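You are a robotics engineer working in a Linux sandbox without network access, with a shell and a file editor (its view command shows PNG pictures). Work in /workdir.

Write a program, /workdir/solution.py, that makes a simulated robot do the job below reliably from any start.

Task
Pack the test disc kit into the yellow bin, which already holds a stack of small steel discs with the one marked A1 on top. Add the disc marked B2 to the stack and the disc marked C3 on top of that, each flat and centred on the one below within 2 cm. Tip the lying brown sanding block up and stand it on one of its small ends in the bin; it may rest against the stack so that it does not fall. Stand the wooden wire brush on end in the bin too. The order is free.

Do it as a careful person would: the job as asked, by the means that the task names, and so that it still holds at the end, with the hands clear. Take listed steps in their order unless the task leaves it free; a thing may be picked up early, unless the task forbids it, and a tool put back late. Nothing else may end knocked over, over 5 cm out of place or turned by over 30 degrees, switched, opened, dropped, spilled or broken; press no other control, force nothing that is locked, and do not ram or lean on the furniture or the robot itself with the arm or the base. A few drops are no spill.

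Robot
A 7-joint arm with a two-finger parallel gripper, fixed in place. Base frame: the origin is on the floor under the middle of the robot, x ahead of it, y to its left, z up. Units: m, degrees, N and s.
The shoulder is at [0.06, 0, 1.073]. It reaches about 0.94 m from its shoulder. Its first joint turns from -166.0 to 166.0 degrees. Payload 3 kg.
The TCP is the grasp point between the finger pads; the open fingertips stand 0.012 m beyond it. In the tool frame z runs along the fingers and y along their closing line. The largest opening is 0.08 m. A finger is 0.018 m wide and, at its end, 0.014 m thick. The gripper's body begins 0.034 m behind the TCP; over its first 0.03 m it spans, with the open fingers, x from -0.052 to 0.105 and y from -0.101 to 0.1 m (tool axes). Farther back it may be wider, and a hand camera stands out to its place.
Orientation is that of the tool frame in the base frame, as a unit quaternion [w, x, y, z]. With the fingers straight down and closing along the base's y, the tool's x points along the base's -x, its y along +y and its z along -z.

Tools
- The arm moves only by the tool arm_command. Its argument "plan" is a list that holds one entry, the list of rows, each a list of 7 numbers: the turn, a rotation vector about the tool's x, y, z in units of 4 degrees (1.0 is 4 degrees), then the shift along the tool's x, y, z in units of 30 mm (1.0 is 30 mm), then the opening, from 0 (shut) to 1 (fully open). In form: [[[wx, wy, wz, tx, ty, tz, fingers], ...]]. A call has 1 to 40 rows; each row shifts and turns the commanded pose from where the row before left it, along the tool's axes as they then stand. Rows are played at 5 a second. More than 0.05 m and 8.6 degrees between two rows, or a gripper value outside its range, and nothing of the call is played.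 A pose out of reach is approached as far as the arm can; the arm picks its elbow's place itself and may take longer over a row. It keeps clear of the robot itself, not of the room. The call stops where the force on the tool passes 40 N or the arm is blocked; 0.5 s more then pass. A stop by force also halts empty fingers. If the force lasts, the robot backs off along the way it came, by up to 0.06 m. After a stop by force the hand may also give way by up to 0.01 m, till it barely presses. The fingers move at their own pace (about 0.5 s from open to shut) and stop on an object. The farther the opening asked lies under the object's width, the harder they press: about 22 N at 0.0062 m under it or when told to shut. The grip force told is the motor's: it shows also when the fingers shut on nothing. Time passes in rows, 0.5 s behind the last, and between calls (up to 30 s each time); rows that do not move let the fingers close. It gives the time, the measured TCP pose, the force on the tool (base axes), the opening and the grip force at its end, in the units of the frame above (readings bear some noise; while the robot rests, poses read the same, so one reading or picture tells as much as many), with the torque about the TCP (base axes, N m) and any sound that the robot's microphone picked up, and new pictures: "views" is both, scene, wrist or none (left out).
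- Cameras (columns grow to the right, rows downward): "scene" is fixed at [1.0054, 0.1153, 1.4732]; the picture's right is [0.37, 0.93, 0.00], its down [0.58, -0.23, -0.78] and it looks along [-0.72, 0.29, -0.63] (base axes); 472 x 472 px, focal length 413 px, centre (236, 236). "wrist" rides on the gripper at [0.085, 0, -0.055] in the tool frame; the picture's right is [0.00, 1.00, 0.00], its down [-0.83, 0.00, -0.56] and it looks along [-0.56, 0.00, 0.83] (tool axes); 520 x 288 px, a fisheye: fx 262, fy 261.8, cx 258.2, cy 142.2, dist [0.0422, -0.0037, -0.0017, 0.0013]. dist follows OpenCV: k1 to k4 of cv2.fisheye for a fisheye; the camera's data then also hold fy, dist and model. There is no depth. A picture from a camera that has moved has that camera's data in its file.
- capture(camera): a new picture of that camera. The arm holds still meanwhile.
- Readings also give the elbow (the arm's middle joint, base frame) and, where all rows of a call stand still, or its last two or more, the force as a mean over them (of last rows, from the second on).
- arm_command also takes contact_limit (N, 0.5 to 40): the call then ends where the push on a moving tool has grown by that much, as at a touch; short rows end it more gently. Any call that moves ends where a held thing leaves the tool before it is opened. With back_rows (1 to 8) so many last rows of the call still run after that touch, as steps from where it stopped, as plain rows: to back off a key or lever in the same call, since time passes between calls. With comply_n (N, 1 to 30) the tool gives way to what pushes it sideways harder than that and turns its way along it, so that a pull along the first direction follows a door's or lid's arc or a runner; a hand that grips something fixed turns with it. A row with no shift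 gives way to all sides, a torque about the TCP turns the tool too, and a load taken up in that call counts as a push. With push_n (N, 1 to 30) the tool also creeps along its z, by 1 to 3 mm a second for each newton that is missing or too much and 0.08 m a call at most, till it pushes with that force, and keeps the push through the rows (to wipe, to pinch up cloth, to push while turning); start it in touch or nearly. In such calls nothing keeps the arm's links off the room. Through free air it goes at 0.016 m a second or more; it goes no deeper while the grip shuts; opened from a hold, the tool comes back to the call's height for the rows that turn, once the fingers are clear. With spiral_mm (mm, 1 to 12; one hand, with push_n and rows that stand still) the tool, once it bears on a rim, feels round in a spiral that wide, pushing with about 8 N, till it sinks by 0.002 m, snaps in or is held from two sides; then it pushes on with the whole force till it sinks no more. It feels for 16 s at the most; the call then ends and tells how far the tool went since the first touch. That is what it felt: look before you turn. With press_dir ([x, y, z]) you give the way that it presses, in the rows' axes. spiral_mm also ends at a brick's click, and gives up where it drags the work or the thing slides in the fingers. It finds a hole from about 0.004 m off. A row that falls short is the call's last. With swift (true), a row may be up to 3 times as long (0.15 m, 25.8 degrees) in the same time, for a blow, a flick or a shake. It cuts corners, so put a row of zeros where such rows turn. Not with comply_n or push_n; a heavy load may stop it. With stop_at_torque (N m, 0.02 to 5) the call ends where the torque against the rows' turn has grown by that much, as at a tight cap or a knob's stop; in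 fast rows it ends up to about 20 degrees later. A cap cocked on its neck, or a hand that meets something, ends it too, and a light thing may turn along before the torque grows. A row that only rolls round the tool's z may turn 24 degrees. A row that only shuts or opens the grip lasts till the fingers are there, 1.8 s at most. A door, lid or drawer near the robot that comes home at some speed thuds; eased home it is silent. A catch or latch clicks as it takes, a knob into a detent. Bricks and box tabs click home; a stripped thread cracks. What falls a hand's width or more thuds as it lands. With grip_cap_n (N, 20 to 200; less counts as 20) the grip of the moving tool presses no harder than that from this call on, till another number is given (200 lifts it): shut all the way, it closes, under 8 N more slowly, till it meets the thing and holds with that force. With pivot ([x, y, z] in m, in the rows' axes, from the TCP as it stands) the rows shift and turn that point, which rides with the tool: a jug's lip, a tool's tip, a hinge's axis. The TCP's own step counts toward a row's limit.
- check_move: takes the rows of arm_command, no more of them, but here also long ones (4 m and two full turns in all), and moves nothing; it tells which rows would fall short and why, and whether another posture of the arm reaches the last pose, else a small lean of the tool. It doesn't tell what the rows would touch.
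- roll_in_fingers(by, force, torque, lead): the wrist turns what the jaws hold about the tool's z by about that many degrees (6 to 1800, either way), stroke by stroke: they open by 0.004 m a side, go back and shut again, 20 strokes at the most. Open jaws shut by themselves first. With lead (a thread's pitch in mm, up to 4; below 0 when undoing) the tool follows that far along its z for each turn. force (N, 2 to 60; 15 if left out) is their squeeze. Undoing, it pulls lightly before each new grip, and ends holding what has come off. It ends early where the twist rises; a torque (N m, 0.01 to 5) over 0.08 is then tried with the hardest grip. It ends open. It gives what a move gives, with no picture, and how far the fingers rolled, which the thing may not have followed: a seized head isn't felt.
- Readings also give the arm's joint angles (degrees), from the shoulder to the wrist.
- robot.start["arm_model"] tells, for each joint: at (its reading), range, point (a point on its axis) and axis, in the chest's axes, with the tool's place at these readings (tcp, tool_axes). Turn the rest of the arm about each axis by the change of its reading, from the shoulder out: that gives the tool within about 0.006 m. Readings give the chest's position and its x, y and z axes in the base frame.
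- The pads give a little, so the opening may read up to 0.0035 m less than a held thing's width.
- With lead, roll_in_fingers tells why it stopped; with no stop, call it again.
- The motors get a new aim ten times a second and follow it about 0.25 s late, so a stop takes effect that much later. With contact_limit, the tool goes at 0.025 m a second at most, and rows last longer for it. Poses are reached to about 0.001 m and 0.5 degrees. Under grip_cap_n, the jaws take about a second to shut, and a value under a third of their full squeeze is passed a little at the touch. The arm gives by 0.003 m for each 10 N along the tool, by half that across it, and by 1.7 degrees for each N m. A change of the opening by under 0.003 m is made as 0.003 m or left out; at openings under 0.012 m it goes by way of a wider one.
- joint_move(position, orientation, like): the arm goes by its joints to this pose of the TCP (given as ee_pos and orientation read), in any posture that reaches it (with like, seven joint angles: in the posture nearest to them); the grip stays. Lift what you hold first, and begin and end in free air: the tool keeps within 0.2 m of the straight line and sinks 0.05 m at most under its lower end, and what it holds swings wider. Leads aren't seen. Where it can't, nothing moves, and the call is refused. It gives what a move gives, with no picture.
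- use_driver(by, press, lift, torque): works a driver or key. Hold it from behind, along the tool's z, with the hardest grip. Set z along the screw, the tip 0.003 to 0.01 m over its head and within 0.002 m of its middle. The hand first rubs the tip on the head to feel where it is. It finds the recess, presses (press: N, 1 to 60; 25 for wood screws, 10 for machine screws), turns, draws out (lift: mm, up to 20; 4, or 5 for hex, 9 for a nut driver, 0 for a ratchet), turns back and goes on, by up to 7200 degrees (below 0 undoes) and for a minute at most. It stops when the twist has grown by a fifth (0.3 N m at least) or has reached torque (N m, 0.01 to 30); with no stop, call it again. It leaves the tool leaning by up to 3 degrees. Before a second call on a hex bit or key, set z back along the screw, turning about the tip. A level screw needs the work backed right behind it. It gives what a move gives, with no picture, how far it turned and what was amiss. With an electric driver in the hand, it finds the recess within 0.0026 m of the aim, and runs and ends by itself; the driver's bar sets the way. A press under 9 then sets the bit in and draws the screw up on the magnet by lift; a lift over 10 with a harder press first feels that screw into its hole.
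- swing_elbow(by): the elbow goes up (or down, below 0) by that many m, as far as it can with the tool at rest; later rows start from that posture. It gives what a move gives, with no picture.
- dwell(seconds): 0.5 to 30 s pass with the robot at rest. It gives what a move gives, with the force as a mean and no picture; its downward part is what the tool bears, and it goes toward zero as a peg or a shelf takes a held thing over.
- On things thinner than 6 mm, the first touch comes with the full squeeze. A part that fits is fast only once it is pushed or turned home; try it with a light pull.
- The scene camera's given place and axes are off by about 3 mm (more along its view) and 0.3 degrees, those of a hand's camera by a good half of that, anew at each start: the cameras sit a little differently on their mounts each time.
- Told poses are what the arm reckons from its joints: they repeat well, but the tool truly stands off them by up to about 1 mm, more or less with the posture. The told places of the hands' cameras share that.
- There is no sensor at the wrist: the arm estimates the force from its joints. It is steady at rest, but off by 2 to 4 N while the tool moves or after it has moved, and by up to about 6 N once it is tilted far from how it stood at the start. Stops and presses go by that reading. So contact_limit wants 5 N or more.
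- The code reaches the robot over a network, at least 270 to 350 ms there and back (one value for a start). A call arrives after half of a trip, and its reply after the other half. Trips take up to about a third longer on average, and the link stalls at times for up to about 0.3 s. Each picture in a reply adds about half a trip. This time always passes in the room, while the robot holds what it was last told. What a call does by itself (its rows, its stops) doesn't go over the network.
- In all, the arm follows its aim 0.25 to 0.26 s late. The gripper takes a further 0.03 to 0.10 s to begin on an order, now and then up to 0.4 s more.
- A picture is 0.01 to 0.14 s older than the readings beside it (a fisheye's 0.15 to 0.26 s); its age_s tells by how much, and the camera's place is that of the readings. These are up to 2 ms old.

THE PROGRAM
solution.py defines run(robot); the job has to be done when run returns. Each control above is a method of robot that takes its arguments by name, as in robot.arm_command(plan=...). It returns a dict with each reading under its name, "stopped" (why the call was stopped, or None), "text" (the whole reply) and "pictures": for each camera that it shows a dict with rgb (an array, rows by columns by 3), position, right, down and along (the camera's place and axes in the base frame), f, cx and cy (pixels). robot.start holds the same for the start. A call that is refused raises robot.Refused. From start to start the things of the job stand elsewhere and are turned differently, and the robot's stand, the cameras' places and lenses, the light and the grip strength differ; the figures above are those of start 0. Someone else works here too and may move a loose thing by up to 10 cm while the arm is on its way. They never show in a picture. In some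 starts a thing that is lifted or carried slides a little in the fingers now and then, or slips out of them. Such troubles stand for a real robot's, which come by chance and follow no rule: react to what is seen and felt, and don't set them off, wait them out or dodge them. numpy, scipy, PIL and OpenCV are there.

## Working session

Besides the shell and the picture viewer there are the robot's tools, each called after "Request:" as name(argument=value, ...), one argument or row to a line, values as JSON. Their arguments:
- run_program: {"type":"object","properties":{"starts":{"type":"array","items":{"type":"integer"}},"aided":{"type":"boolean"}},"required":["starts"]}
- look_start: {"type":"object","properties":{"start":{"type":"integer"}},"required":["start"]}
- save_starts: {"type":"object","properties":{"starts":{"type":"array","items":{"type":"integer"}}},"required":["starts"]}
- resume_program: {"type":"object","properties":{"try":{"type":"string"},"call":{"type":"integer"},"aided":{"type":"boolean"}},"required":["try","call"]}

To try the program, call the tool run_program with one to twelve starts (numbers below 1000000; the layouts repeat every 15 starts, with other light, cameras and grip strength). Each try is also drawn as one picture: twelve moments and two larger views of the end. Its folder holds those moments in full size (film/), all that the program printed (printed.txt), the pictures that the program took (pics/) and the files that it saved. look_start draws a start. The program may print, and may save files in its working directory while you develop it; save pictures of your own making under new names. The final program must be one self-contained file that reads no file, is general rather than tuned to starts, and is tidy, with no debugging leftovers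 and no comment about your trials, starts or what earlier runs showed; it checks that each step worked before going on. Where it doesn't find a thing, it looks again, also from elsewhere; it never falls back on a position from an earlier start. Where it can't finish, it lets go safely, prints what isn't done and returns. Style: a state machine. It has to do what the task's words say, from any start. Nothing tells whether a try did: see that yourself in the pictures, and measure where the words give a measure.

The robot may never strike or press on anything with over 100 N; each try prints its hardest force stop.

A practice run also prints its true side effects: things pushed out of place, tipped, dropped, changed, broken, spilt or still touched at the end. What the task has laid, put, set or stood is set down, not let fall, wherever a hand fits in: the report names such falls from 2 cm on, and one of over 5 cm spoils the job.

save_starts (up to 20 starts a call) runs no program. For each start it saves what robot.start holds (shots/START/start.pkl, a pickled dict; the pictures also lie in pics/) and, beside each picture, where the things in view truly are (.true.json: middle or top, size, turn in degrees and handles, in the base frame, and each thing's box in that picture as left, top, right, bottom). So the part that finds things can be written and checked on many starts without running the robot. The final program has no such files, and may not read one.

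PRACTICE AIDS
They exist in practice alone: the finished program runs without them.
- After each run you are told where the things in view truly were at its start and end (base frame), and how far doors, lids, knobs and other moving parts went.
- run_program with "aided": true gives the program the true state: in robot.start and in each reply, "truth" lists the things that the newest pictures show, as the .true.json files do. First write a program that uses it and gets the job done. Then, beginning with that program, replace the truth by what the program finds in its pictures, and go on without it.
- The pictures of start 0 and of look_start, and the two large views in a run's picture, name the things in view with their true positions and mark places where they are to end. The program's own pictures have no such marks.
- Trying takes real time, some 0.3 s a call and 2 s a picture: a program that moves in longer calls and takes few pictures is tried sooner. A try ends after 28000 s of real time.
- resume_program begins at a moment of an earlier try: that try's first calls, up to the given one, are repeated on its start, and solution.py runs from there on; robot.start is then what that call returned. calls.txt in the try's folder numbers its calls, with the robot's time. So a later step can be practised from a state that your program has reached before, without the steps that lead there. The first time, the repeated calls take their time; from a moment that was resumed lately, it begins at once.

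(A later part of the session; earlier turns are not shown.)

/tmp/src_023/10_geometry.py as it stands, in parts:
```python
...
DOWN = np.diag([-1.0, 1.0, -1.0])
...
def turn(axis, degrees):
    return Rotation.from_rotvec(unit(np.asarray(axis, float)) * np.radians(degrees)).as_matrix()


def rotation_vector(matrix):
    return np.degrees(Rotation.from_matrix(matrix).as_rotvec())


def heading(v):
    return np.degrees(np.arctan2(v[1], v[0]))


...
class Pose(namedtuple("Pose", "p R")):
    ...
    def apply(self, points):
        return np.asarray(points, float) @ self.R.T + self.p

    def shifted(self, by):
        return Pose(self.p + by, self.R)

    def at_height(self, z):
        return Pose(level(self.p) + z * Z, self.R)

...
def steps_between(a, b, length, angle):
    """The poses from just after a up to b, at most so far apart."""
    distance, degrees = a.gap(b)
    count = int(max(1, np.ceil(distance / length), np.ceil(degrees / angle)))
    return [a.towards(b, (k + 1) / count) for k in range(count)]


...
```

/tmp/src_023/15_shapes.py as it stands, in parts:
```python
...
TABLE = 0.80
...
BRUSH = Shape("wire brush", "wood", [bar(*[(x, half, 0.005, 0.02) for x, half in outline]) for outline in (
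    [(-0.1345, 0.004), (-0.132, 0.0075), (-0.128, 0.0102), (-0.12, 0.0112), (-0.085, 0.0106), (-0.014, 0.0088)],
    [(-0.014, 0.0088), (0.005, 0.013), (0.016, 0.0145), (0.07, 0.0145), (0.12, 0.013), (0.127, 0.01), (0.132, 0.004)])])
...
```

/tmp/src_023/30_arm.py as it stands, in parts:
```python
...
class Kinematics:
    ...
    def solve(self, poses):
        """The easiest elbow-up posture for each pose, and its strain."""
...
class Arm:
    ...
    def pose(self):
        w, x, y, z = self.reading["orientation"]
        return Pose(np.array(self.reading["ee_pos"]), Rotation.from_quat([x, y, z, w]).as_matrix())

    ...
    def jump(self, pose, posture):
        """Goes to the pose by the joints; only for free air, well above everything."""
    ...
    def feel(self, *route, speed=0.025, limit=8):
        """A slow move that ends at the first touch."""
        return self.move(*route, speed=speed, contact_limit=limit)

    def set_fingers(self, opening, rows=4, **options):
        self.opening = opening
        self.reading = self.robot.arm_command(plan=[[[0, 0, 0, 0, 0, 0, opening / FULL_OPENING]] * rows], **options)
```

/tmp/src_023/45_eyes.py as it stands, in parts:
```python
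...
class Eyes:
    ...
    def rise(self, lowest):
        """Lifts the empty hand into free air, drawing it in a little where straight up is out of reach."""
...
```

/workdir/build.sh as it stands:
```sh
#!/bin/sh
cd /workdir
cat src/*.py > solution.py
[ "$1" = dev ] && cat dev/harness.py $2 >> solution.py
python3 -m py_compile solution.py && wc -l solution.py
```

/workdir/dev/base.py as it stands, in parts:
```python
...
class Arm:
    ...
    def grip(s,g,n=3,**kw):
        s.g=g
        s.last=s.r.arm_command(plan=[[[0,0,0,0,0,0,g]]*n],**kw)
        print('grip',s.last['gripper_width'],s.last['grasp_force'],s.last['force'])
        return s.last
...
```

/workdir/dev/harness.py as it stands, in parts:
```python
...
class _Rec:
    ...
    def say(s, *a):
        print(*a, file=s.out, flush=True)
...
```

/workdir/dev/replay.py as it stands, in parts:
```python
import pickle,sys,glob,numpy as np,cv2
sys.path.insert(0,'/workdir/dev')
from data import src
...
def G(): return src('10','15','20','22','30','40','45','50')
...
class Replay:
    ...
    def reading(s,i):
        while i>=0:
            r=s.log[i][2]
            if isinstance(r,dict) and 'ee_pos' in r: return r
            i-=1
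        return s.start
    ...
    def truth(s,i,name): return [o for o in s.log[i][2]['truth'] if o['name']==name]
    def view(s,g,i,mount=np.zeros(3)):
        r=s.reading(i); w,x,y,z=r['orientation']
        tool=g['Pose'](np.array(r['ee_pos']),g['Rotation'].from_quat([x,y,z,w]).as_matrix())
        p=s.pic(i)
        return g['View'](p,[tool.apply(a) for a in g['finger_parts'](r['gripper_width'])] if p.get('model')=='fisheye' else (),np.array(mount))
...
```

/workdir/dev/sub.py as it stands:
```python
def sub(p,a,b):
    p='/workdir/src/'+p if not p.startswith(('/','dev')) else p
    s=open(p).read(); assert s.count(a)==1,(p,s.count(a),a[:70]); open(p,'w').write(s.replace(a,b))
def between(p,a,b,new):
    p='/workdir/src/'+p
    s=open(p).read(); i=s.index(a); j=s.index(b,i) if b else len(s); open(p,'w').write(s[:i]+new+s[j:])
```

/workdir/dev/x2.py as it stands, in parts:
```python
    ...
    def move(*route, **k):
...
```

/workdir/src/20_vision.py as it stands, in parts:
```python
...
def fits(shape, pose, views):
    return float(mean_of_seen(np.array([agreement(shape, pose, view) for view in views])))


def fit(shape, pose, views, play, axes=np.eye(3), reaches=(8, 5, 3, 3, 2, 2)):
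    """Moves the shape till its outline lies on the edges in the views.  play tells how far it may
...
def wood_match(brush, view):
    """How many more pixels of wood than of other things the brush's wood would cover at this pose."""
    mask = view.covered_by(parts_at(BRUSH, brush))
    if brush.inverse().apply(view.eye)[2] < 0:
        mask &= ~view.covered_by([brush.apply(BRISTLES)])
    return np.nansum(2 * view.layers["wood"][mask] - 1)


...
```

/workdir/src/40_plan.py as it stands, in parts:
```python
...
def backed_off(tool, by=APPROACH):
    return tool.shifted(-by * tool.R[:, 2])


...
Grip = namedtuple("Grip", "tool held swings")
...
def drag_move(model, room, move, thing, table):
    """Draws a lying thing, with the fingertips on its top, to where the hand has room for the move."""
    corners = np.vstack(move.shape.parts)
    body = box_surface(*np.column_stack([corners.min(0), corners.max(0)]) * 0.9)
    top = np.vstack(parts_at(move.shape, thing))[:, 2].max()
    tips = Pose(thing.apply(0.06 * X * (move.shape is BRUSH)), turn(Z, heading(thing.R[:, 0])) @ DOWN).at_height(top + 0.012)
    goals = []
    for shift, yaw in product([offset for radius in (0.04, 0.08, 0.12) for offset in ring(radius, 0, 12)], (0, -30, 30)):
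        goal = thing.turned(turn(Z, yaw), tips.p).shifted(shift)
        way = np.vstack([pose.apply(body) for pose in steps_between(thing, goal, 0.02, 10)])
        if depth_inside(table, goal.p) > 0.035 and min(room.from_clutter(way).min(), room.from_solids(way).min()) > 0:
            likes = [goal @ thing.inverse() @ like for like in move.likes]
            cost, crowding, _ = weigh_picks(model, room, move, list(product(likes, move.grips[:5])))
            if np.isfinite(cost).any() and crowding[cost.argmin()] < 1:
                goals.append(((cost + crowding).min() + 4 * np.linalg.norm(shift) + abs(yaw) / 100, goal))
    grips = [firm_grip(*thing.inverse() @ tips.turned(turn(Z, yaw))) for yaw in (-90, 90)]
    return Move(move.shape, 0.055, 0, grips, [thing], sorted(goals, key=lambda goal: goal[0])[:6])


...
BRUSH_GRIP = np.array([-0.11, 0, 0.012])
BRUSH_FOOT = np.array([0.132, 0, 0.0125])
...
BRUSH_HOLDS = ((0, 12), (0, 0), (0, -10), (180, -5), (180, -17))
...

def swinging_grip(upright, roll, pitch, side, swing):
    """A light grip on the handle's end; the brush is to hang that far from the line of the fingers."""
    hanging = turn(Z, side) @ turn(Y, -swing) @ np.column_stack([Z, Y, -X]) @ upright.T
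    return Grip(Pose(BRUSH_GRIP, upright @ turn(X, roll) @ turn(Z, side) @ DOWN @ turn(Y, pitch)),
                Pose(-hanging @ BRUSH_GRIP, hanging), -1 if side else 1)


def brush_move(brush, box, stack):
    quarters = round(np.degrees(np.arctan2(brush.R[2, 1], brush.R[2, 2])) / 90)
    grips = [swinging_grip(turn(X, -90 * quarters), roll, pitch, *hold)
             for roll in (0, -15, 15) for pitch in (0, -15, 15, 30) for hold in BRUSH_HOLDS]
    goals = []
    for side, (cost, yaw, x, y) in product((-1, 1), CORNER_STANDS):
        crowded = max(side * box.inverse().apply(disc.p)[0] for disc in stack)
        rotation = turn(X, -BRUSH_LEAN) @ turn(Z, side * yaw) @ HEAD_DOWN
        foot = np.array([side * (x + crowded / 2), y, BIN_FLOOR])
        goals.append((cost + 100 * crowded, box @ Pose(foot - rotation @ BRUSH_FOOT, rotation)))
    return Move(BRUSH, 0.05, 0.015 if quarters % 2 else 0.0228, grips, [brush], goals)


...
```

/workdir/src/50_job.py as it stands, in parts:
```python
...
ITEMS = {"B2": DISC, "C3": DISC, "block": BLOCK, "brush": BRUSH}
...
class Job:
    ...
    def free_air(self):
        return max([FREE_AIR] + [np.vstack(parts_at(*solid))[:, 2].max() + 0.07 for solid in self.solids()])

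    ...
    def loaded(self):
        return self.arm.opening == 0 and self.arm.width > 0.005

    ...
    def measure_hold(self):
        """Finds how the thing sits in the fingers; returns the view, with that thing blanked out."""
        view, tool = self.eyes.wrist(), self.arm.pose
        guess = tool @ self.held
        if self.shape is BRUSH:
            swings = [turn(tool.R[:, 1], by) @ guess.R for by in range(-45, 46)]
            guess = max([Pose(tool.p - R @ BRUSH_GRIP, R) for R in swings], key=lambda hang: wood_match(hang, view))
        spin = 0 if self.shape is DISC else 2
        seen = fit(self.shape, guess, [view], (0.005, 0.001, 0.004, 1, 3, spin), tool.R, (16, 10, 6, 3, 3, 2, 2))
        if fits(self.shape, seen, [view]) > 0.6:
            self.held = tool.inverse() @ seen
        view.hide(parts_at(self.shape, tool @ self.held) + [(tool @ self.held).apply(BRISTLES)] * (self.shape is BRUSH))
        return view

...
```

```bash
cd /workdir; cat > /tmp/p5.py <<'EOF'
import sys; sys.path.insert(0,'/workdir/dev')
from sub import *
between('40_plan.py','def swinging_grip(','    goals = []\n    for side, (cost','''def swinging_grip(brush, roll, pitch, side, swing):
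    """A light grip on the handle's end; the brush is to hang that far from the line of the fingers."""
    upright = brush.R.T @ turn(Z, heading(brush.R[:, 0]))
    squared = turn(X, 90 * round(rotation_vector(upright)[0] / 90))
    hanging = turn(Z, side) @ turn(Y, -swing) @ np.column_stack([Z, Y, -X]) @ squared.T
    short = max(0, TABLE + 0.017 - brush.apply(BRUSH_GRIP)[2])
    tool = backed_off(Pose(BRUSH_GRIP, upright @ turn(X, roll) @ turn(Z, side) @ DOWN @ turn(Y, pitch)), short)
    return Grip(tool, Pose(short * Z - hanging @ BRUSH_GRIP, hanging), -1 if side else 1)


def brush_move(brush, box, stack):
    grips = [swinging_grip(brush, roll, pitch, *hold)
             for roll in (0, -15, 15) for pitch in (0, -15, 15, 30) for hold in BRUSH_HOLDS]
''')
sub('40_plan.py','0.015 if quarters % 2 else 0.0228','0.0228 if abs(brush.R[2, 2]) > 0.7 else 0.015')
sub('40_plan.py','''    tips = Pose(thing.apply(0.06 * X * (move.shape is BRUSH)), turn(Z, heading(thing.R[:, 0])) @ DOWN).at_height(top + 0.012)
''','''    middle = thing.apply([0.06, 0, 0.0125]) if move.shape is BRUSH else thing.p
    tips = Pose(middle, turn(Z, heading(thing.R[:, 0])) @ DOWN).at_height(top + 0.012)
''')
sub('50_job.py','''            swings = [turn(tool.R[:, 1], by) @ guess.R for by in range(-45, 46)]
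            guess = max([Pose(tool.p - R @ BRUSH_GRIP, R) for R in swings], key=lambda hang: wood_match(hang, view))
''','''            hinge = (tool @ self.chosen.grip.held).apply(BRUSH_GRIP)
            swings = [turn(tool.R[:, 1], by) @ guess.R for by in range(-45, 46)]
            guess = max([Pose(hinge - R @ BRUSH_GRIP, R) for R in swings], key=lambda hang: wood_match(hang, view))
''')
EOF
python /tmp/p5.py; cat > /tmp/t3.py <<'EOF'
import sys; sys.path.insert(0,'/workdir/dev')
from replay import *
import re,os
from scipy.spatial.transform import Rotation
g=G(); globals().update({k:g[k] for k in 'Pose turn X Y Z BRUSH fit fits heading wood_match BRUSH_GRIP BRUSH_FOOT'.split()})
PL={'now':((0.005,0.001,0.004,1,3,2),0),'a':((0.002,0.001,0.001,1,3,2),1),'b':((0.001,0.001,0.0005,1.5,3,3),1),'c':((0.003,0.001,0.0005,1.5,3,3),1)}
res={k:[] for k in PL}
for f in sorted(glob.glob('/workdir/runs/02[0134]_*/trace.txt')):
    run=f.split('/')[-2]; tr=open(f).read(); m=re.findall(r'^(\d+) t=\d+ brush CARRY -> SET_DOWN',tr,re.M)
    if not m: continue
    r=Replay(run); mount=np.array(re.search(r'mount \[(.*?)\]',tr)[1].split(),float)/1000
    i=int(m[0])-1; t=r.truth(i,'wire brush')
    if not t: continue
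    t=t[0]; v=r.view(g,i,mount); rd=r.reading(i); w,a,b,c=rd['orientation']; tool=Pose(np.array(rd['ee_pos']),Rotation.from_quat([a,b,c,w]).as_matrix())
    H=[tool.R@turn(Z,s)@turn(Y,by)@np.column_stack([Z,Y,-X]) for s in (0,180) for by in range(-45,46)]
    gs=max([Pose(tool.p-R@BRUSH_GRIP,R) for R in H],key=lambda h:wood_match(h,v))
    o=[]
    for k,(play,about) in PL.items():
        if about:
            S=g['Shape']('x','wood',[p-BRUSH_GRIP for p in BRUSH.parts])
        s=fit(BRUSH,gs,[v],play,tool.R,(16,10,6,3,3,2,2))
        e=1000*gs.R.T@(s.p-t['centre']); res[k].append(e); o.append(f'{k} {np.round(e,1)} {fits(BRUSH,s,[v]):.2f}')
    print(run,'flip' if (tool.R.T@gs.R)[1,1]<0 else '    ','guess',np.round(1000*gs.R.T@(gs.p-t['centre']),1),*o[:3:2])
for k in res: print(k,np.mean(res[k],0).round(1),np.std(res[k],0).round(1))
EOF
python /tmp/t3.py
```

```text
020_start10      guess [-4.3 -0.7 -4. ] now [-4.6  0.1 -3.6] 0.88 b [-4.4  0.  -3.8] 0.87
020_start11      guess [-5.8  0.7 -2.7] now [-4.3 -0.5 -2.9] 0.87 b [-5.7 -0.4 -2.9] 0.88
020_start12      guess [-5.5 -1.8 -1.5] now [-2.9 -1.5 -0.5] 0.84 b [-5.5 -1.5 -1.4] 0.83
020_start13      guess [-6.3 -0.5 -3.2] now [-4.4  0.3 -2.6] 0.86 b [-6.2  0.3 -3.2] 0.86
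020_start14      guess [-5.1 -0.2  0.2] now [-5.3  0.5 -1. ] 0.90 b [-5.2  0.5 -0.5] 0.91
020_start2      guess [-6.8  1.4 -2.4] now [-5.3  0.8 -2.3] 0.88 b [-6.7  0.9 -2.6] 0.88
020_start3      guess [-5.6 -0.2 -2.8] now [-3.9 -0.5 -3.3] 0.90 b [-5.5 -0.5 -3.1] 0.91
020_start4      guess [-4.  -0.3 -0.7] now [-3.6 -0.2 -1.7] 0.88 b [-4.  -0.2 -1.2] 0.90
020_start5      guess [-5.9  1.1 -7. ] now [-4.4  0.  -5.1] 0.83 b [-5.9  0.2 -6.5] 0.82
020_start6      guess [-6.8 -0.1 -1.4] now [-5.1  0.9 -1.6] 0.89 b [-6.7  0.8 -1.9] 0.88
020_start8      guess [-1.1  0.9  0.1] now [-0.5 -0.2 -0.3] 0.86 b [-1.1 -0.1 -0.1] 0.87
020_start9      guess [-5.4  0.9 -4. ] now [-5.6 -0.3 -5.9] 0.90 b [-5.4 -0.2 -4.2] 0.92
021_start105      guess [-6.1  0.1 -2. ] now [-6.3  0.6 -2.6] 0.83 b [-6.1  0.6 -2.2] 0.83
021_start106 flip guess [  0.6   2.1 -47.9] now [ -0.6   0.9 -43.4] 0.84 b [  0.6   1.2 -46.9] 0.77
021_start107      guess [-5.2  1.1 -2.5] now [-3.8  1.4 -2.4] 0.87 b [-5.1  1.4 -2.7] 0.87
021_start108      guess [-5.4 -0.7 -3.2] now [-4.5 -0.2 -3.7] 0.90 b [-5.4 -0.2 -3.3] 0.91
021_start110      guess [-7.8  1.5 -6.3] now [-6.4  0.4 -6.4] 0.83 b [-7.6  0.5 -6.5] 0.83
021_start111      guess [-4.  -0.4 -1.5] now [-3.4 -0.1 -2.1] 0.91 b [-4.  -0.1 -1.8] 0.92
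021_start112      guess [-2.9  0.1  0.6] now [-1.9 -0.1 -0.7] 0.80 b [-2.9 -0.1 -0.1] 0.79
021_start114      guess [-6.6 -1.9 -5.7] now [-5.3 -0.3 -5.5] 0.84 b [-6.5 -0.4 -5.6] 0.85
021_start116      guess [-5.7 -0.2 -2.6] now [-5.  -0.4 -3.4] 0.86 b [-5.7 -0.3 -2.9] 0.87
021_start117      guess [-5.9 -0.5 -3.9] now [-4.7  0.  -2.5] 0.87 b [-5.9  0.  -3.4] 0.86
021_start118 flip guess [  1.6   1.8 -42.7] now [  1.9   1.3 -38.1] 0.84 b [  1.5   1.7 -41.9] 0.79
021_start119      guess [-4.2  2.1 -1.3] now [-2.9  2.1 -1.6] 0.86 b [-4.2  2.1 -1.7] 0.87
023_start11      guess [-4.  -0.4 -1.9] now [-0.5 -1.1 -1.6] 0.89 b [-3.9 -1.  -2. ] 0.87
023_start13 flip guess [-4.   0.5 -2.4] now [-3.5  0.9 -2.4] 0.94 b [-4.   0.9 -2.4] 0.93
023_start2 flip guess [-6.  -1.9 -0.6] now [-5.8 -0.3 -1.6] 1.00 b [-6.  -0.5 -0.9] 1.00
023_start3 flip guess [-6.1 -1.2 -2.2] now [-5.  -1.  -3.6] 0.99 b [-6.  -1.  -2.7] 0.99
023_start4      guess [-5.2  1.7 -2.4] now [-3.7  0.7 -1.9] 0.87 b [-5.2  0.8 -2.4] 0.87
023_start9      guess [-3.3 -0.6 -2.3] now [-3.5 -0.5 -2.6] 0.93 b [-3.3 -0.5 -2.4] 0.93
024_start10 flip guess [-5.2 -0.7 -3.6] now [-4.5 -0.7 -3.3] 0.96 b [-5.2 -0.6 -3.5] 0.96
024_start2      guess [-6.2 -1.6 -2.8] now [-3.4  0.2 -2. ] 0.86 b [-6.2  0.1 -2.8] 0.87
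024_start5 flip guess [-4.2  0.4 -3. ] now [-4.3 -0.8 -2.9] 0.73 b [-4.2 -0.7 -2.9] 0.73
024_start6 flip guess [-5.2  0.8  0.8] now [-4.2  0.8 -1.8] 1.00 b [-5.2  0.9  0.1] 1.00
024_start8      guess [-7.1 -1.3 -3.8] now [-4.1 -0.8 -3.2] 0.86 b [-7.  -0.8 -4. ] 0.86
024_start9 flip guess [-6.  -0.9 -1.3] now [-5.6 -0.5 -4.1] 0.99 b [-5.9 -0.6 -2.2] 0.99
now [-3.9  0.1 -4.8] [1.7 0.8 8.8]
a [-4.8  0.1 -5.1] [1.9 0.8 9.4]
b [-4.9  0.1 -5. ] [1.9 0.8 9.7]
c [-4.9  0.1 -5.1] [1.8 0.8 9.1]
```

```bash
cd /workdir; cat > dev/x2.py <<'EOF'


def experiment(job, layout, rec):
    """drops: (item, state, share of the route) per layout; blind scene camera; pushed bin"""
    todo = {2: [('brush', 'lift', 1.0)], 3: [('brush', 'lift', 1.0)], 4: [('brush', 'carry', 0.3)],
            13: [('brush', 'carry', 0.15)], 14: [('brush', 'lift', 0.9)], 7: [('C3', 'carry', 0.2), ('brush', 'carry', 0.1)],
            11: [('B2', 'carry', 0.3), ('block', 'carry', 0.3)]}.get(layout, [])
    arm, move0, now = job.arm, job.arm.move, [None]
    step0 = job.step
    shove = {1: ('C3', 'grasp'), 8: ('block', 'find')}.get(layout)
    shove = [shove] if shove else []
    def step(state):
        now[0] = state.name.lower()
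        if shove and shove[0] == (job.item, now[0]):
            shove.pop()
            R = job.box.R @ turn(Z, 90) @ DOWN
            side = 1 if layout == 1 else -1
            ps = [Pose(job.box.apply([side * 0.04, -0.02, 0.25]), R @ turn(Z, s)) for s in (0, 180)]
            q, st = arm.model.solve(ps); k = st.argmin()
            arm.set_fingers(0); job.eyes.rise(job.free_air()); arm.jump(ps[k], q[k])
            low = ps[k].at_height(TABLE + 0.105)
            arm.feel(low); arm.move(low.shifted(side * 0.06 * job.box.R[:, 0]), speed=0.03)
            arm.move(arm.pose.shifted(-side * 0.01 * job.box.R[:, 0])); arm.move(arm.pose.at_height(TABLE + 0.25)); arm.set_fingers(0.08)
            rec.say('SHOVED')
        if layout in (0, 12) and now[0] == 'choose' and not job.item: job.places = {k: [] for k in ITEMS}
        return step0(state)
    job.step = step
    if layout in (0, 12):
        scene0 = job.eyes.scene
        def scene():
            v = scene0()
            for a in v.layers.values(): a[:] = np.nan
            return v
        job.eyes.scene = scene
    def move(*route, **k):
        if not (todo and todo[0][:2] == (job.item, now[0]) and job.loaded()): return move0(*route, **k)
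        share = todo.pop(0)[2]; poses, last = [], arm.pose
        for goal in route:
            poses += steps_between(last, goal, 0.01, 3); last = goal
        move0(*poses[:max(1, int(share * len(poses)))][::-2][::-1], **k)
        rec.say('DROP at', np.round(arm.pose.p, 3))
        arm.set_fingers(min(0.08, arm.width + 0.012), rows=5); arm.set_fingers(0)
        arm.reading = dict(arm.reading, stopped='left')
        return False
    arm.move = move
EOF
./build.sh dev dev/x2.py; OMP_NUM_THREADS=1 timeout 500 python dev/mc.py brush 20 0
```

```text
1536 solution.py
2 crowd 0.0 drag gap 0.203 r 0.79 yaw -156 bin r 0.59 yaw -62
6 crowd 0.0 drag gap 0.166 r 0.81 yaw 177 bin r 0.53 yaw 146
15 NONE NO DRAG gap 0.220 r 0.82 yaw -124 bin r 0.58 yaw 145
brush none 1 of 20 cost [0.66 1.43 2.81] 2.2s each
```

```bash
cd /workdir; ls runs | tail -3; tail -5 solution.py; wc -l solution.py
```

```text
024_start6
024_start8
024_start9
        rec.say('DROP at', np.round(arm.pose.p, 3))
        arm.set_fingers(min(0.08, arm.width + 0.012), rows=5); arm.set_fingers(0)
        arm.reading = dict(arm.reading, stopped='left')
        return False
    arm.move = move
1536 solution.py
```

Request:
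run_program(
  starts=[0,1,2,3,4,7,8,11,12,13,14],
  aided=true,
)

```text
start 0: the program ran to its end; ended at 400 s after 221 calls; force stops 0; side effects: none; picture: runs/025_start0/film.png
truly, at the start (base frame, m): steel test disc middle [0.44, 0.745, 0.81], turned 133.0 degrees; steel test disc middle [0.109, 0.595, 0.874], turned 89.0 degrees; steel test disc middle [0.327, 0.554, 0.81], turned -151.0 degrees; sanding block middle [0.578, 0.247, 0.815], turned -180.0 degrees; parts bin middle [0.11, 0.665, 0.862], turned 179.0 degrees; wire brush middle [0.528, 0.513, 0.82], turned -157.0 degrees; steel test disc middle [0.109, 0.595, 0.854], turned 89.0 degrees; steel test disc middle [0.109, 0.595, 0.834], turned 89.0 degrees
truly, at the end (base frame, m): steel test disc middle [0.11, 0.595, 0.894], turned 118.0 degrees; steel test disc middle [0.109, 0.595, 0.874], turned 89.0 degrees; steel test disc middle [0.109, 0.596, 0.914], turned -151.0 degrees; sanding block middle [0.111, 0.697, 0.859], turned -86.0 degrees; parts bin middle [0.11, 0.665, 0.862], turned 179.0 degrees; wire brush middle [0.057, 0.566, 0.937], turned 93.0 degrees; steel test disc middle [0.109, 0.595, 0.854], turned 89.0 degrees; steel test disc middle [0.109, 0.595, 0.834], turned 89.0 degrees; steel test disc middle [0.109, 0.595, 0.814], turned 89.0 degrees
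truly, parts that move: mould cleaner bottle trigger turns from 0 (shut) to 20 (open) degrees: -0 at the start, -0 to -0 on the way, -0 at the end; kitchen scale tare button slides from 0 (shut) to 2 (open) mm: -0 at the start, -0 to -0 on the way, -0 at the end
B2: not found
packed ['A1', 'B2', 'C3', 'block', 'brush']

start 1: the program ran to its end; ended at 460 s after 245 calls; force stops 0; side effects: none; picture: runs/025_start1/film.png
truly, at the start (base frame, m): steel test disc middle [0.553, 0.393, 0.81], turned -88.0 degrees; steel test disc middle [0.246, 0.505, 0.874], turned -30.0 degrees; steel test disc middle [0.42, 0.593, 0.81], turned -101.0 degrees; sanding block middle [0.427, 0.273, 0.815], turned 175.0 degrees; parts bin middle [0.307, 0.47, 0.862], turned 60.0 degrees; wire brush middle [0.643, 0.569, 0.82], turned 143.0 degrees; steel test disc middle [0.246, 0.505, 0.854], turned -30.0 degrees; steel test disc middle [0.247, 0.505, 0.834], turned -30.0 degrees; steel test disc middle [0.247, 0.505, 0.814], turned -30.0 degrees
truly, at the end (base frame, m): steel test disc middle [0.277, 0.517, 0.894], turned -71.0 degrees; steel test disc middle [0.278, 0.517, 0.874], turned -13.0 degrees; steel test disc middle [0.421, 0.595, 0.81], turned -101.0 degrees; sanding block middle [0.377, 0.497, 0.859], turned -16.0 degrees; parts bin middle [0.346, 0.502, 0.862], turned 77.0 degrees; wire brush middle [0.26, 0.576, 0.937], turned -12.0 degrees; steel test disc middle [0.278, 0.517, 0.854], turned -13.0 degrees; steel test disc middle [0.278, 0.517, 0.834], turned -13.0 degrees; steel test disc middle [0.278, 0.517, 0.814], turned -13.0 degrees; kitchen scale tare button middle [0.36, 0.707, 0.819], slid to -0.0 (shut 0.0,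 open 0.002); kitchen scale middle [0.382, 0.806, 0.809], turned -45.0 degrees
truly, parts that move: kitchen scale tare button slides from 0 (shut) to 2 (open) mm: -0 at the start, -0 to -0 on the way, -0 at the end; mould cleaner bottle trigger turns from 0 (shut) to 20 (open) degrees: -0 at the start, -0 to -0 on the way, -0 at the end
C3: could not get at it, or it has moved
C3: could not get at it, or it has moved
C3: could not get at it, or it has moved
C3: could not get at it, or it has moved
C3: could not get at it, or it has moved
block: the bin is not where it was
block: the bin has moved
C3: could not get at it, or it has moved
C3: no room for the hand
packed ['A1', 'B2', 'block', 'brush']

start 2: the program ran to its end; ended at 346 s after 174 calls; force stops 0; side effects: none; picture: runs/025_start2/film.png
truly, at the start (base frame, m): steel test disc middle [0.6, 0.241, 0.81], turned -169.0 degrees; steel test disc middle [0.305, 0.508, 0.874], turned 145.0 degrees; steel test disc middle [0.45, 0.627, 0.81], turned 29.0 degrees; sanding block middle [0.406, 0.27, 0.815], turned 16.0 degrees; parts bin middle [0.248, 0.548, 0.862], turned -125.0 degrees; wire brush middle [0.58, 0.473, 0.82], turned -134.0 degrees; steel test disc middle [0.305, 0.508, 0.854], turned 145.0 degrees; steel test disc middle [0.305, 0.508, 0.834], turned 145.0 degrees; steel test disc middle [0.305, 0.508, 0.814], turned 145.0 degrees
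truly, at the end (base frame, m): steel test disc middle [0.305, 0.508, 0.894], turned -94.0 degrees; steel test disc middle [0.305, 0.508, 0.874], turned 145.0 degrees; steel test disc middle [0.305, 0.508, 0.914], turned 29.0 degrees; sanding block middle [0.222, 0.566, 0.859], turned -32.0 degrees; parts bin middle [0.248, 0.548, 0.862], turned -125.0 degrees; wire brush middle [0.358, 0.531, 0.937], turned 137.0 degrees; steel test disc middle [0.305, 0.508, 0.854], turned 145.0 degrees; steel test disc middle [0.305, 0.508, 0.834], turned 145.0 degrees; steel test disc middle [0.305, 0.508, 0.814], turned 145.0 degrees; kitchen scale tare button middle [0.324, 0.671, 0.819], slid to -0.0 (shut 0.0, open 0.002)
truly, parts that move: kitchen scale tare button slides from 0 (shut) to 2 (open) mm: -0 at the start, -0 to -0 on the way, -0 at the end; mould cleaner bottle trigger turns from 0 (shut) to 20 (open) degrees: -0 at the start, -0 to -0 on the way, -0 at the end
brush: slipped out of the fingers
packed ['A1', 'B2', 'C3', 'block', 'brush']

start 3: the program ran to its end; ended at 456 s after 229 calls; force stops 0; side effects: none; picture: runs/025_start3/film.png
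truly, at the start (base frame, m): steel test disc middle [0.561, 0.408, 0.81], turned -159.0 degrees; steel test disc middle [0.207, 0.51, 0.874], turned -35.0 degrees; steel test disc middle [0.388, 0.578, 0.81], turned -82.0 degrees; sanding block middle [0.527, 0.166, 0.815], turned -8.0 degrees; parts bin middle [0.264, 0.47, 0.862], turned 55.0 degrees; wire brush middle [0.555, 0.527, 0.82], turned -42.0 degrees
truly, at the end (base frame, m): steel test disc middle [0.207, 0.511, 0.894], turned -114.0 degrees; steel test disc middle [0.207, 0.51, 0.874], turned -35.0 degrees; steel test disc middle [0.205, 0.512, 0.914], turned -142.0 degrees; sanding block middle [0.29, 0.452, 0.859], turned -35.0 degrees; parts bin middle [0.264, 0.47, 0.862], turned 55.0 degrees; wire brush middle [0.497, 0.509, 0.814], turned -54.0 degrees; steel test disc middle [0.207, 0.51, 0.854], turned -35.0 degrees; steel test disc middle [0.207, 0.51, 0.834], turned -35.0 degrees; steel test disc middle [0.207, 0.51, 0.814], turned -35.0 degrees; kitchen scale tare button middle [0.254, 0.671, 0.819], slid to -0.0 (shut 0.0, open 0.002); kitchen scale middle [0.275, 0.771, 0.809], turned -45.0 degrees; lid middle [0.551, 0.75, 0.904], turned -57.0 degrees; tool steel powder jar middle [0.551, 0.75, 0.854], turned -57.0 degrees; lid middle [0.636, 0.665, 0.904], turned -37.0 degrees
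truly, parts that move: kitchen scale tare button slides from 0 (shut) to 2 (open) mm: -0 at the start, -0 to -0 on the way, -0 at the end; mould cleaner bottle trigger turns from 0 (shut) to 20 (open) degrees: -0 at the start, -0 to -0 on the way, -0 at the end
brush: slipped out of the fingers
brush: drawn into the open
brush: has shifted in the fingers
brush: has shifted in the fingers
brush: did not land where it should
brush: did not land where it should
brush: has shifted in the fingers
brush: has shifted in the fingers
brush: cannot be put down as it is held
packed ['A1', 'B2', 'C3', 'block']

start 4: the program ran to its end; ended at 395 s after 212 calls; force stops 0; side effects: none; picture: runs/025_start4/film.png
truly, at the start (base frame, m): steel test disc middle [0.424, 0.241, 0.81], turned 3.0 degrees; steel test disc middle [0.184, 0.495, 0.874], turned -45.0 degrees; steel test disc middle [0.323, 0.549, 0.81], turned 83.0 degrees; sanding block middle [0.604, 0.157, 0.815], turned 5.0 degrees; parts bin middle [0.233, 0.445, 0.862], turned 45.0 degrees; wire brush middle [0.555, 0.527, 0.82], turned -42.0 degrees
truly, at the end (base frame, m): steel test disc middle [0.183, 0.495, 0.894], turned -11.0 degrees; steel test disc middle [0.184, 0.495, 0.874], turned -45.0 degrees; steel test disc middle [0.183, 0.495, 0.914], turned 40.0 degrees; sanding block middle [0.255, 0.424, 0.859], turned -48.0 degrees; parts bin middle [0.233, 0.445, 0.862], turned 45.0 degrees; wire brush middle [0.199, 0.553, 0.937], turned -45.0 degrees; steel test disc middle [0.184, 0.495, 0.854], turned -45.0 degrees; steel test disc middle [0.184, 0.495, 0.834], turned -45.0 degrees; steel test disc middle [0.184, 0.495, 0.814], turned -45.0 degrees; kitchen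 scale tare button middle [0.254, 0.671, 0.819], slid to -0.0 (shut 0.0, open 0.002); kitchen scale middle [0.276, 0.771, 0.809], turned -45.0 degrees
truly, parts that move: kitchen scale tare button slides from 0 (shut) to 2 (open) mm: -0 at the start, -0 to -0 on the way, -0 at the end; mould cleaner bottle trigger turns from 0 (shut) to 20 (open) degrees: -0 at the start, -0 to -0 on the way, -0 at the end
C3: could not get at it, or it has moved
brush: slipped out of the fingers
brush: no room for the hand
brush: drawn into the open
packed ['A1', 'B2', 'C3', 'block', 'brush']

start 7: the program ran to its end; ended at 537 s after 279 calls; force stops 0; side effects: wire brush was dropped, not set down; picture: runs/025_start7/film.png
truly, at the start (base frame, m): steel test disc middle [0.564, 0.29, 0.81], turned 99.0 degrees; steel test disc middle [0.114, 0.47, 0.874], turned 52.0 degrees; steel test disc middle [0.466, 0.537, 0.81], turned -122.0 degrees; sanding block middle [0.245, 0.39, 0.815], turned 56.0 degrees; parts bin middle [0.157, 0.525, 0.862], turned 142.0 degrees; wire brush middle [0.52, 0.635, 0.82], turned -49.0 degrees; steel test disc middle [0.115, 0.47, 0.854], turned 52.0 degrees
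truly, at the end (base frame, m): steel test disc middle [0.113, 0.469, 0.894], turned 84.0 degrees; steel test disc middle [0.113, 0.468, 0.914], turned -77.0 degrees; sanding block middle [0.177, 0.55, 0.859], turned -131.0 degrees; parts bin middle [0.157, 0.525, 0.862], turned 142.0 degrees; wire brush middle [0.368, 0.554, 0.818], turned -45.0 degrees; steel test disc middle [0.115, 0.47, 0.854], turned 52.0 degrees; kitchen scale tare button middle [0.254, 0.742, 0.819], slid to -0.0 (shut 0.0, open 0.002); lid middle [0.636, 0.736, 0.904], turned -37.0 degrees; steel test disc middle [0.115, 0.47, 0.834], turned 52.0 degrees; sponge middle [0.693, 0.594, 0.816]; lid middle [0.551, 0.82, 0.904], turned -57.0 degrees; stainless steel powder jar middle [0.636, 0.736, 0.854], turned -37.0 degrees; guide pin middle [0.742, 0.457, 0.849], turned -45.0 degrees; tool steel powder jar middle [0.551, 0.82, 0.854], turned -57.0 degrees; kitchen scale middle [0.275, 0.842, 0.809], turned -45.0 degrees; spare mould block middle [0.749, 0.354, 0.825], turned -45.0 degrees
truly, parts that move: kitchen scale tare button slides from 0 (shut) to 2 (open) mm: -0 at the start, -0 to -0 on the way, -0 at the end; mould cleaner bottle trigger turns from 0 (shut) to 20 (open) degrees: -0 at the start, -0 to -0 on the way, -0 at the end
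C3: slipped out of the fingers
block: drawn into the open
brush: slipped out of the fingers
brush: could not get at it
brush: could not get at it
brush: could not get at it
brush: could not get at it
brush: could not get at it, or it has moved
brush: could not get at it
brush: could not get at it
packed ['A1', 'B2', 'C3', 'block']

start 8: the program ran to its end; ended at 413 s after 204 calls; force stops 0; side effects: parts bin was pushed out of place; picture: runs/025_start8/film.png
truly, at the start (base frame, m): steel test disc middle [0.596, 0.475, 0.81], turned 98.0 degrees; steel test disc middle [0.307, 0.575, 0.874], turned 165.0 degrees; steel test disc middle [0.466, 0.7, 0.81], turned 138.0 degrees; sanding block middle [0.455, 0.378, 0.815], turned 163.0 degrees; parts bin middle [0.239, 0.593, 0.862], turned -105.0 degrees; wire brush middle [0.638, 0.586, 0.82], turned 124.0 degrees
truly, at the end (base frame, m): steel test disc middle [0.294, 0.607, 0.894], turned 67.0 degrees; steel test disc middle [0.294, 0.607, 0.874], turned 149.0 degrees; steel test disc middle [0.294, 0.607, 0.914], turned 166.0 degrees; sanding block middle [0.21, 0.66, 0.859], turned 151.0 degrees; parts bin middle [0.235, 0.644, 0.862], turned -121.0 degrees; wire brush middle [0.347, 0.635, 0.936], turned 147.0 degrees; steel test disc middle [0.294, 0.607, 0.854], turned 149.0 degrees; steel test disc middle [0.294, 0.607, 0.834], turned 149.0 degrees; steel test disc middle [0.294, 0.607, 0.814], turned 149.0 degrees; kitchen scale tare button middle [0.324, 0.742, 0.819], slid to -0.0 (shut 0.0, open 0.002)
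truly, parts that move: kitchen scale tare button slides from 0 (shut) to 2 (open) mm: -0 at the start, -0 to -0 on the way, -0 at the end; mould cleaner bottle trigger turns from 0 (shut) to 20 (open) degrees: -0 at the start, -0 to -0 on the way, -0 at the end
B2: could not get at it, or it has moved
block: the bin is not where it was
packed ['A1', 'B2', 'C3', 'block', 'brush']

start 11: the program ran to its end; ended at 375 s after 197 calls; force stops 0; side effects: sander was dropped, not set down; coupon was dropped, not set down; picture: runs/025_start11/film.png
truly, at the start (base frame, m): steel test disc middle [0.504, 0.408, 0.81], turned 24.0 degrees; steel test disc middle [0.204, 0.465, 0.874], turned -80.0 degrees; steel test disc middle [0.408, 0.671, 0.81], turned -154.0 degrees; sanding block middle [0.566, 0.255, 0.815], turned -35.0 degrees; parts bin middle [0.216, 0.396, 0.862], turned 10.0 degrees; wire brush middle [0.543, 0.538, 0.82], turned -40.0 degrees; steel test disc middle [0.204, 0.465, 0.854], turned -80.0 degrees; steel test disc middle [0.204, 0.465, 0.834], turned -80.0 degrees; steel test disc middle [0.204, 0.465, 0.814], turned -80.0 degrees
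truly, at the end (base frame, m): steel test disc middle [0.205, 0.468, 0.894], turned 58.0 degrees; steel test disc middle [0.204, 0.465, 0.874], turned -80.0 degrees; steel test disc middle [0.205, 0.469, 0.914], turned 161.0 degrees; sanding block middle [0.222, 0.366, 0.859], turned -71.0 degrees; parts bin middle [0.216, 0.396, 0.862], turned 10.0 degrees; wire brush middle [0.149, 0.486, 0.937], turned -83.0 degrees; steel test disc middle [0.204, 0.465, 0.854], turned -80.0 degrees; steel test disc middle [0.204, 0.465, 0.834], turned -80.0 degrees; steel test disc middle [0.204, 0.465, 0.814], turned -80.0 degrees; kitchen scale tare button middle [0.254, 0.671, 0.819], slid to -0.0 (shut 0.0, open 0.002)
truly, parts that move: kitchen scale tare button slides from 0 (shut) to 2 (open) mm: -0 at the start, -0 to -0 on the way, -0 at the end; mould cleaner bottle trigger turns from 0 (shut) to 20 (open) degrees: -0 at the start, -0 to -0 on the way, -0 at the end
B2: slipped out of the fingers
block: slipped out of the fingers
packed ['A1', 'B2', 'C3', 'block', 'brush']

start 12: the program ran to its end; ended at 344 s after 183 calls; force stops 0; side effects: none; picture: runs/025_start12/film.png
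truly, at the start (base frame, m): steel test disc middle [0.551, 0.478, 0.81], turned -130.0 degrees; steel test disc middle [0.283, 0.469, 0.874], turned 132.0 degrees; steel test disc middle [0.548, 0.323, 0.81], turned 34.0 degrees; sanding block middle [0.427, 0.378, 0.815], turned -106.0 degrees; parts bin middle [0.237, 0.521, 0.862], turned -138.0 degrees; wire brush middle [0.626, 0.527, 0.82], turned -42.0 degrees
truly, at the end (base frame, m): steel test disc middle [0.282, 0.47, 0.894], turned -85.0 degrees; steel test disc middle [0.283, 0.469, 0.874], turned 132.0 degrees; steel test disc middle [0.281, 0.472, 0.914], turned 4.0 degrees; sanding block middle [0.217, 0.545, 0.859], turned -45.0 degrees; parts bin middle [0.237, 0.521, 0.862], turned -138.0 degrees; wire brush middle [0.341, 0.48, 0.937], turned 130.0 degrees; steel test disc middle [0.283, 0.469, 0.854], turned 132.0 degrees; steel test disc middle [0.283, 0.469, 0.834], turned 132.0 degrees; steel test disc middle [0.283, 0.469, 0.814], turned 132.0 degrees; kitchen scale tare button middle [0.324, 0.671, 0.819], slid to -0.0 (shut 0.0, open 0.002)
truly, parts that move: kitchen scale tare button slides from 0 (shut) to 2 (open) mm: -0 at the start, -0 to -0 on the way, -0 at the end; mould cleaner bottle trigger turns from 0 (shut) to 20 (open) degrees: -0 at the start, -0 to -0 on the way, -0 at the end
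brush: not between the fingers
packed ['A1', 'B2', 'C3', 'block', 'brush']

start 13: the program ran to its end; ended at 356 s after 189 calls; force stops 0; side effects: none; picture: runs/025_start13/film.png
truly, at the start (base frame, m): steel test disc middle [0.614, 0.43, 0.81], turned -111.0 degrees; steel test disc middle [0.198, 0.511, 0.874], turned -21.0 degrees; steel test disc middle [0.42, 0.684, 0.81], turned 121.0 degrees; sanding block middle [0.44, 0.342, 0.815], turned -95.0 degrees; parts bin middle [0.264, 0.486, 0.862], turned 69.0 degrees; wire brush middle [0.626, 0.598, 0.82], turned -42.0 degrees; steel test disc middle [0.198, 0.511, 0.854], turned -21.0 degrees; steel test disc middle [0.198, 0.511, 0.834], turned -21.0 degrees; steel test disc middle [0.198, 0.511, 0.814], turned -21.0 degrees
truly, at the end (base frame, m): steel test disc middle [0.197, 0.512, 0.894], turned -81.0 degrees; steel test disc middle [0.198, 0.511, 0.874], turned -21.0 degrees; steel test disc middle [0.197, 0.512, 0.914], turned 136.0 degrees; sanding block middle [0.264, 0.486, 0.86], turned 159.0 degrees; parts bin middle [0.264, 0.486, 0.862], turned 69.0 degrees; wire brush middle [0.444, 0.457, 0.855], turned 34.0 degrees; steel test disc middle [0.198, 0.511, 0.854], turned -21.0 degrees; kitchen scale tare button middle [0.324, 0.742, 0.819], slid to -0.0 (shut 0.0, open 0.002)
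truly, parts that move: kitchen scale tare button slides from 0 (shut) to 2 (open) mm: -0 at the start, -0 to -0 on the way, -0 at the end
brush: slipped out of the fingers
brush: no longer where it was seen
brush: no longer where it was seen
brush: no longer where it was seen
brush: no longer where it was seen
brush: no longer where it was seen
brush: no longer where it was seen
brush: no longer where it was seen
packed ['A1', 'B2', 'C3', 'block']

start 14: the program ran to its end; ended at 560 s after 284 calls; force stops 0; side effects: none; picture: runs/025_start14/film.png
truly, at the start (base frame, m): steel test disc middle [0.578, 0.421, 0.81], turned 74.0 degrees; steel test disc middle [0.3, 0.367, 0.874], turned 94.0 degrees; steel test disc middle [0.391, 0.658, 0.81], turned 60.0 degrees; sanding block middle [0.509, 0.309, 0.815], turned -148.0 degrees; parts bin middle [0.295, 0.436, 0.862], turned -176.0 degrees; wire brush middle [0.579, 0.537, 0.82], turned -45.0 degrees; steel test disc middle [0.3, 0.367, 0.854], turned 94.0 degrees; steel test disc middle [0.3, 0.367, 0.834], turned 94.0 degrees
truly, at the end (base frame, m): steel test disc middle [0.299, 0.365, 0.894], turned 74.0 degrees; steel test disc middle [0.3, 0.367, 0.874], turned 94.0 degrees; steel test disc middle [0.299, 0.364, 0.914], turned 30.0 degrees; sanding block middle [0.291, 0.468, 0.859], turned 93.0 degrees; parts bin middle [0.295, 0.436, 0.862], turned -176.0 degrees; wire brush middle [0.542, 0.521, 0.814], turned -54.0 degrees; steel test disc middle [0.3, 0.367, 0.854], turned 94.0 degrees; steel test disc middle [0.3, 0.367, 0.834], turned 94.0 degrees; steel test disc middle [0.3, 0.367, 0.814], turned 94.0 degrees; kitchen scale tare button middle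 [0.289, 0.707, 0.819], slid to -0.0 (shut 0.0, open 0.002)
truly, parts that move: kitchen scale tare button slides from 0 (shut) to 2 (open) mm: -0 at the start, -0 to -0 on the way, -0 at the end
brush: slipped out of the fingers
brush: drawn into the open
brush: cannot be put down as it is held
brush: drawn into the open
brush: did not land where it should
brush: did not land where it should
brush: did not land where it should
brush: did not land where it should
brush: cannot be put down as it is held
packed ['A1', 'B2', 'C3', 'block']
```

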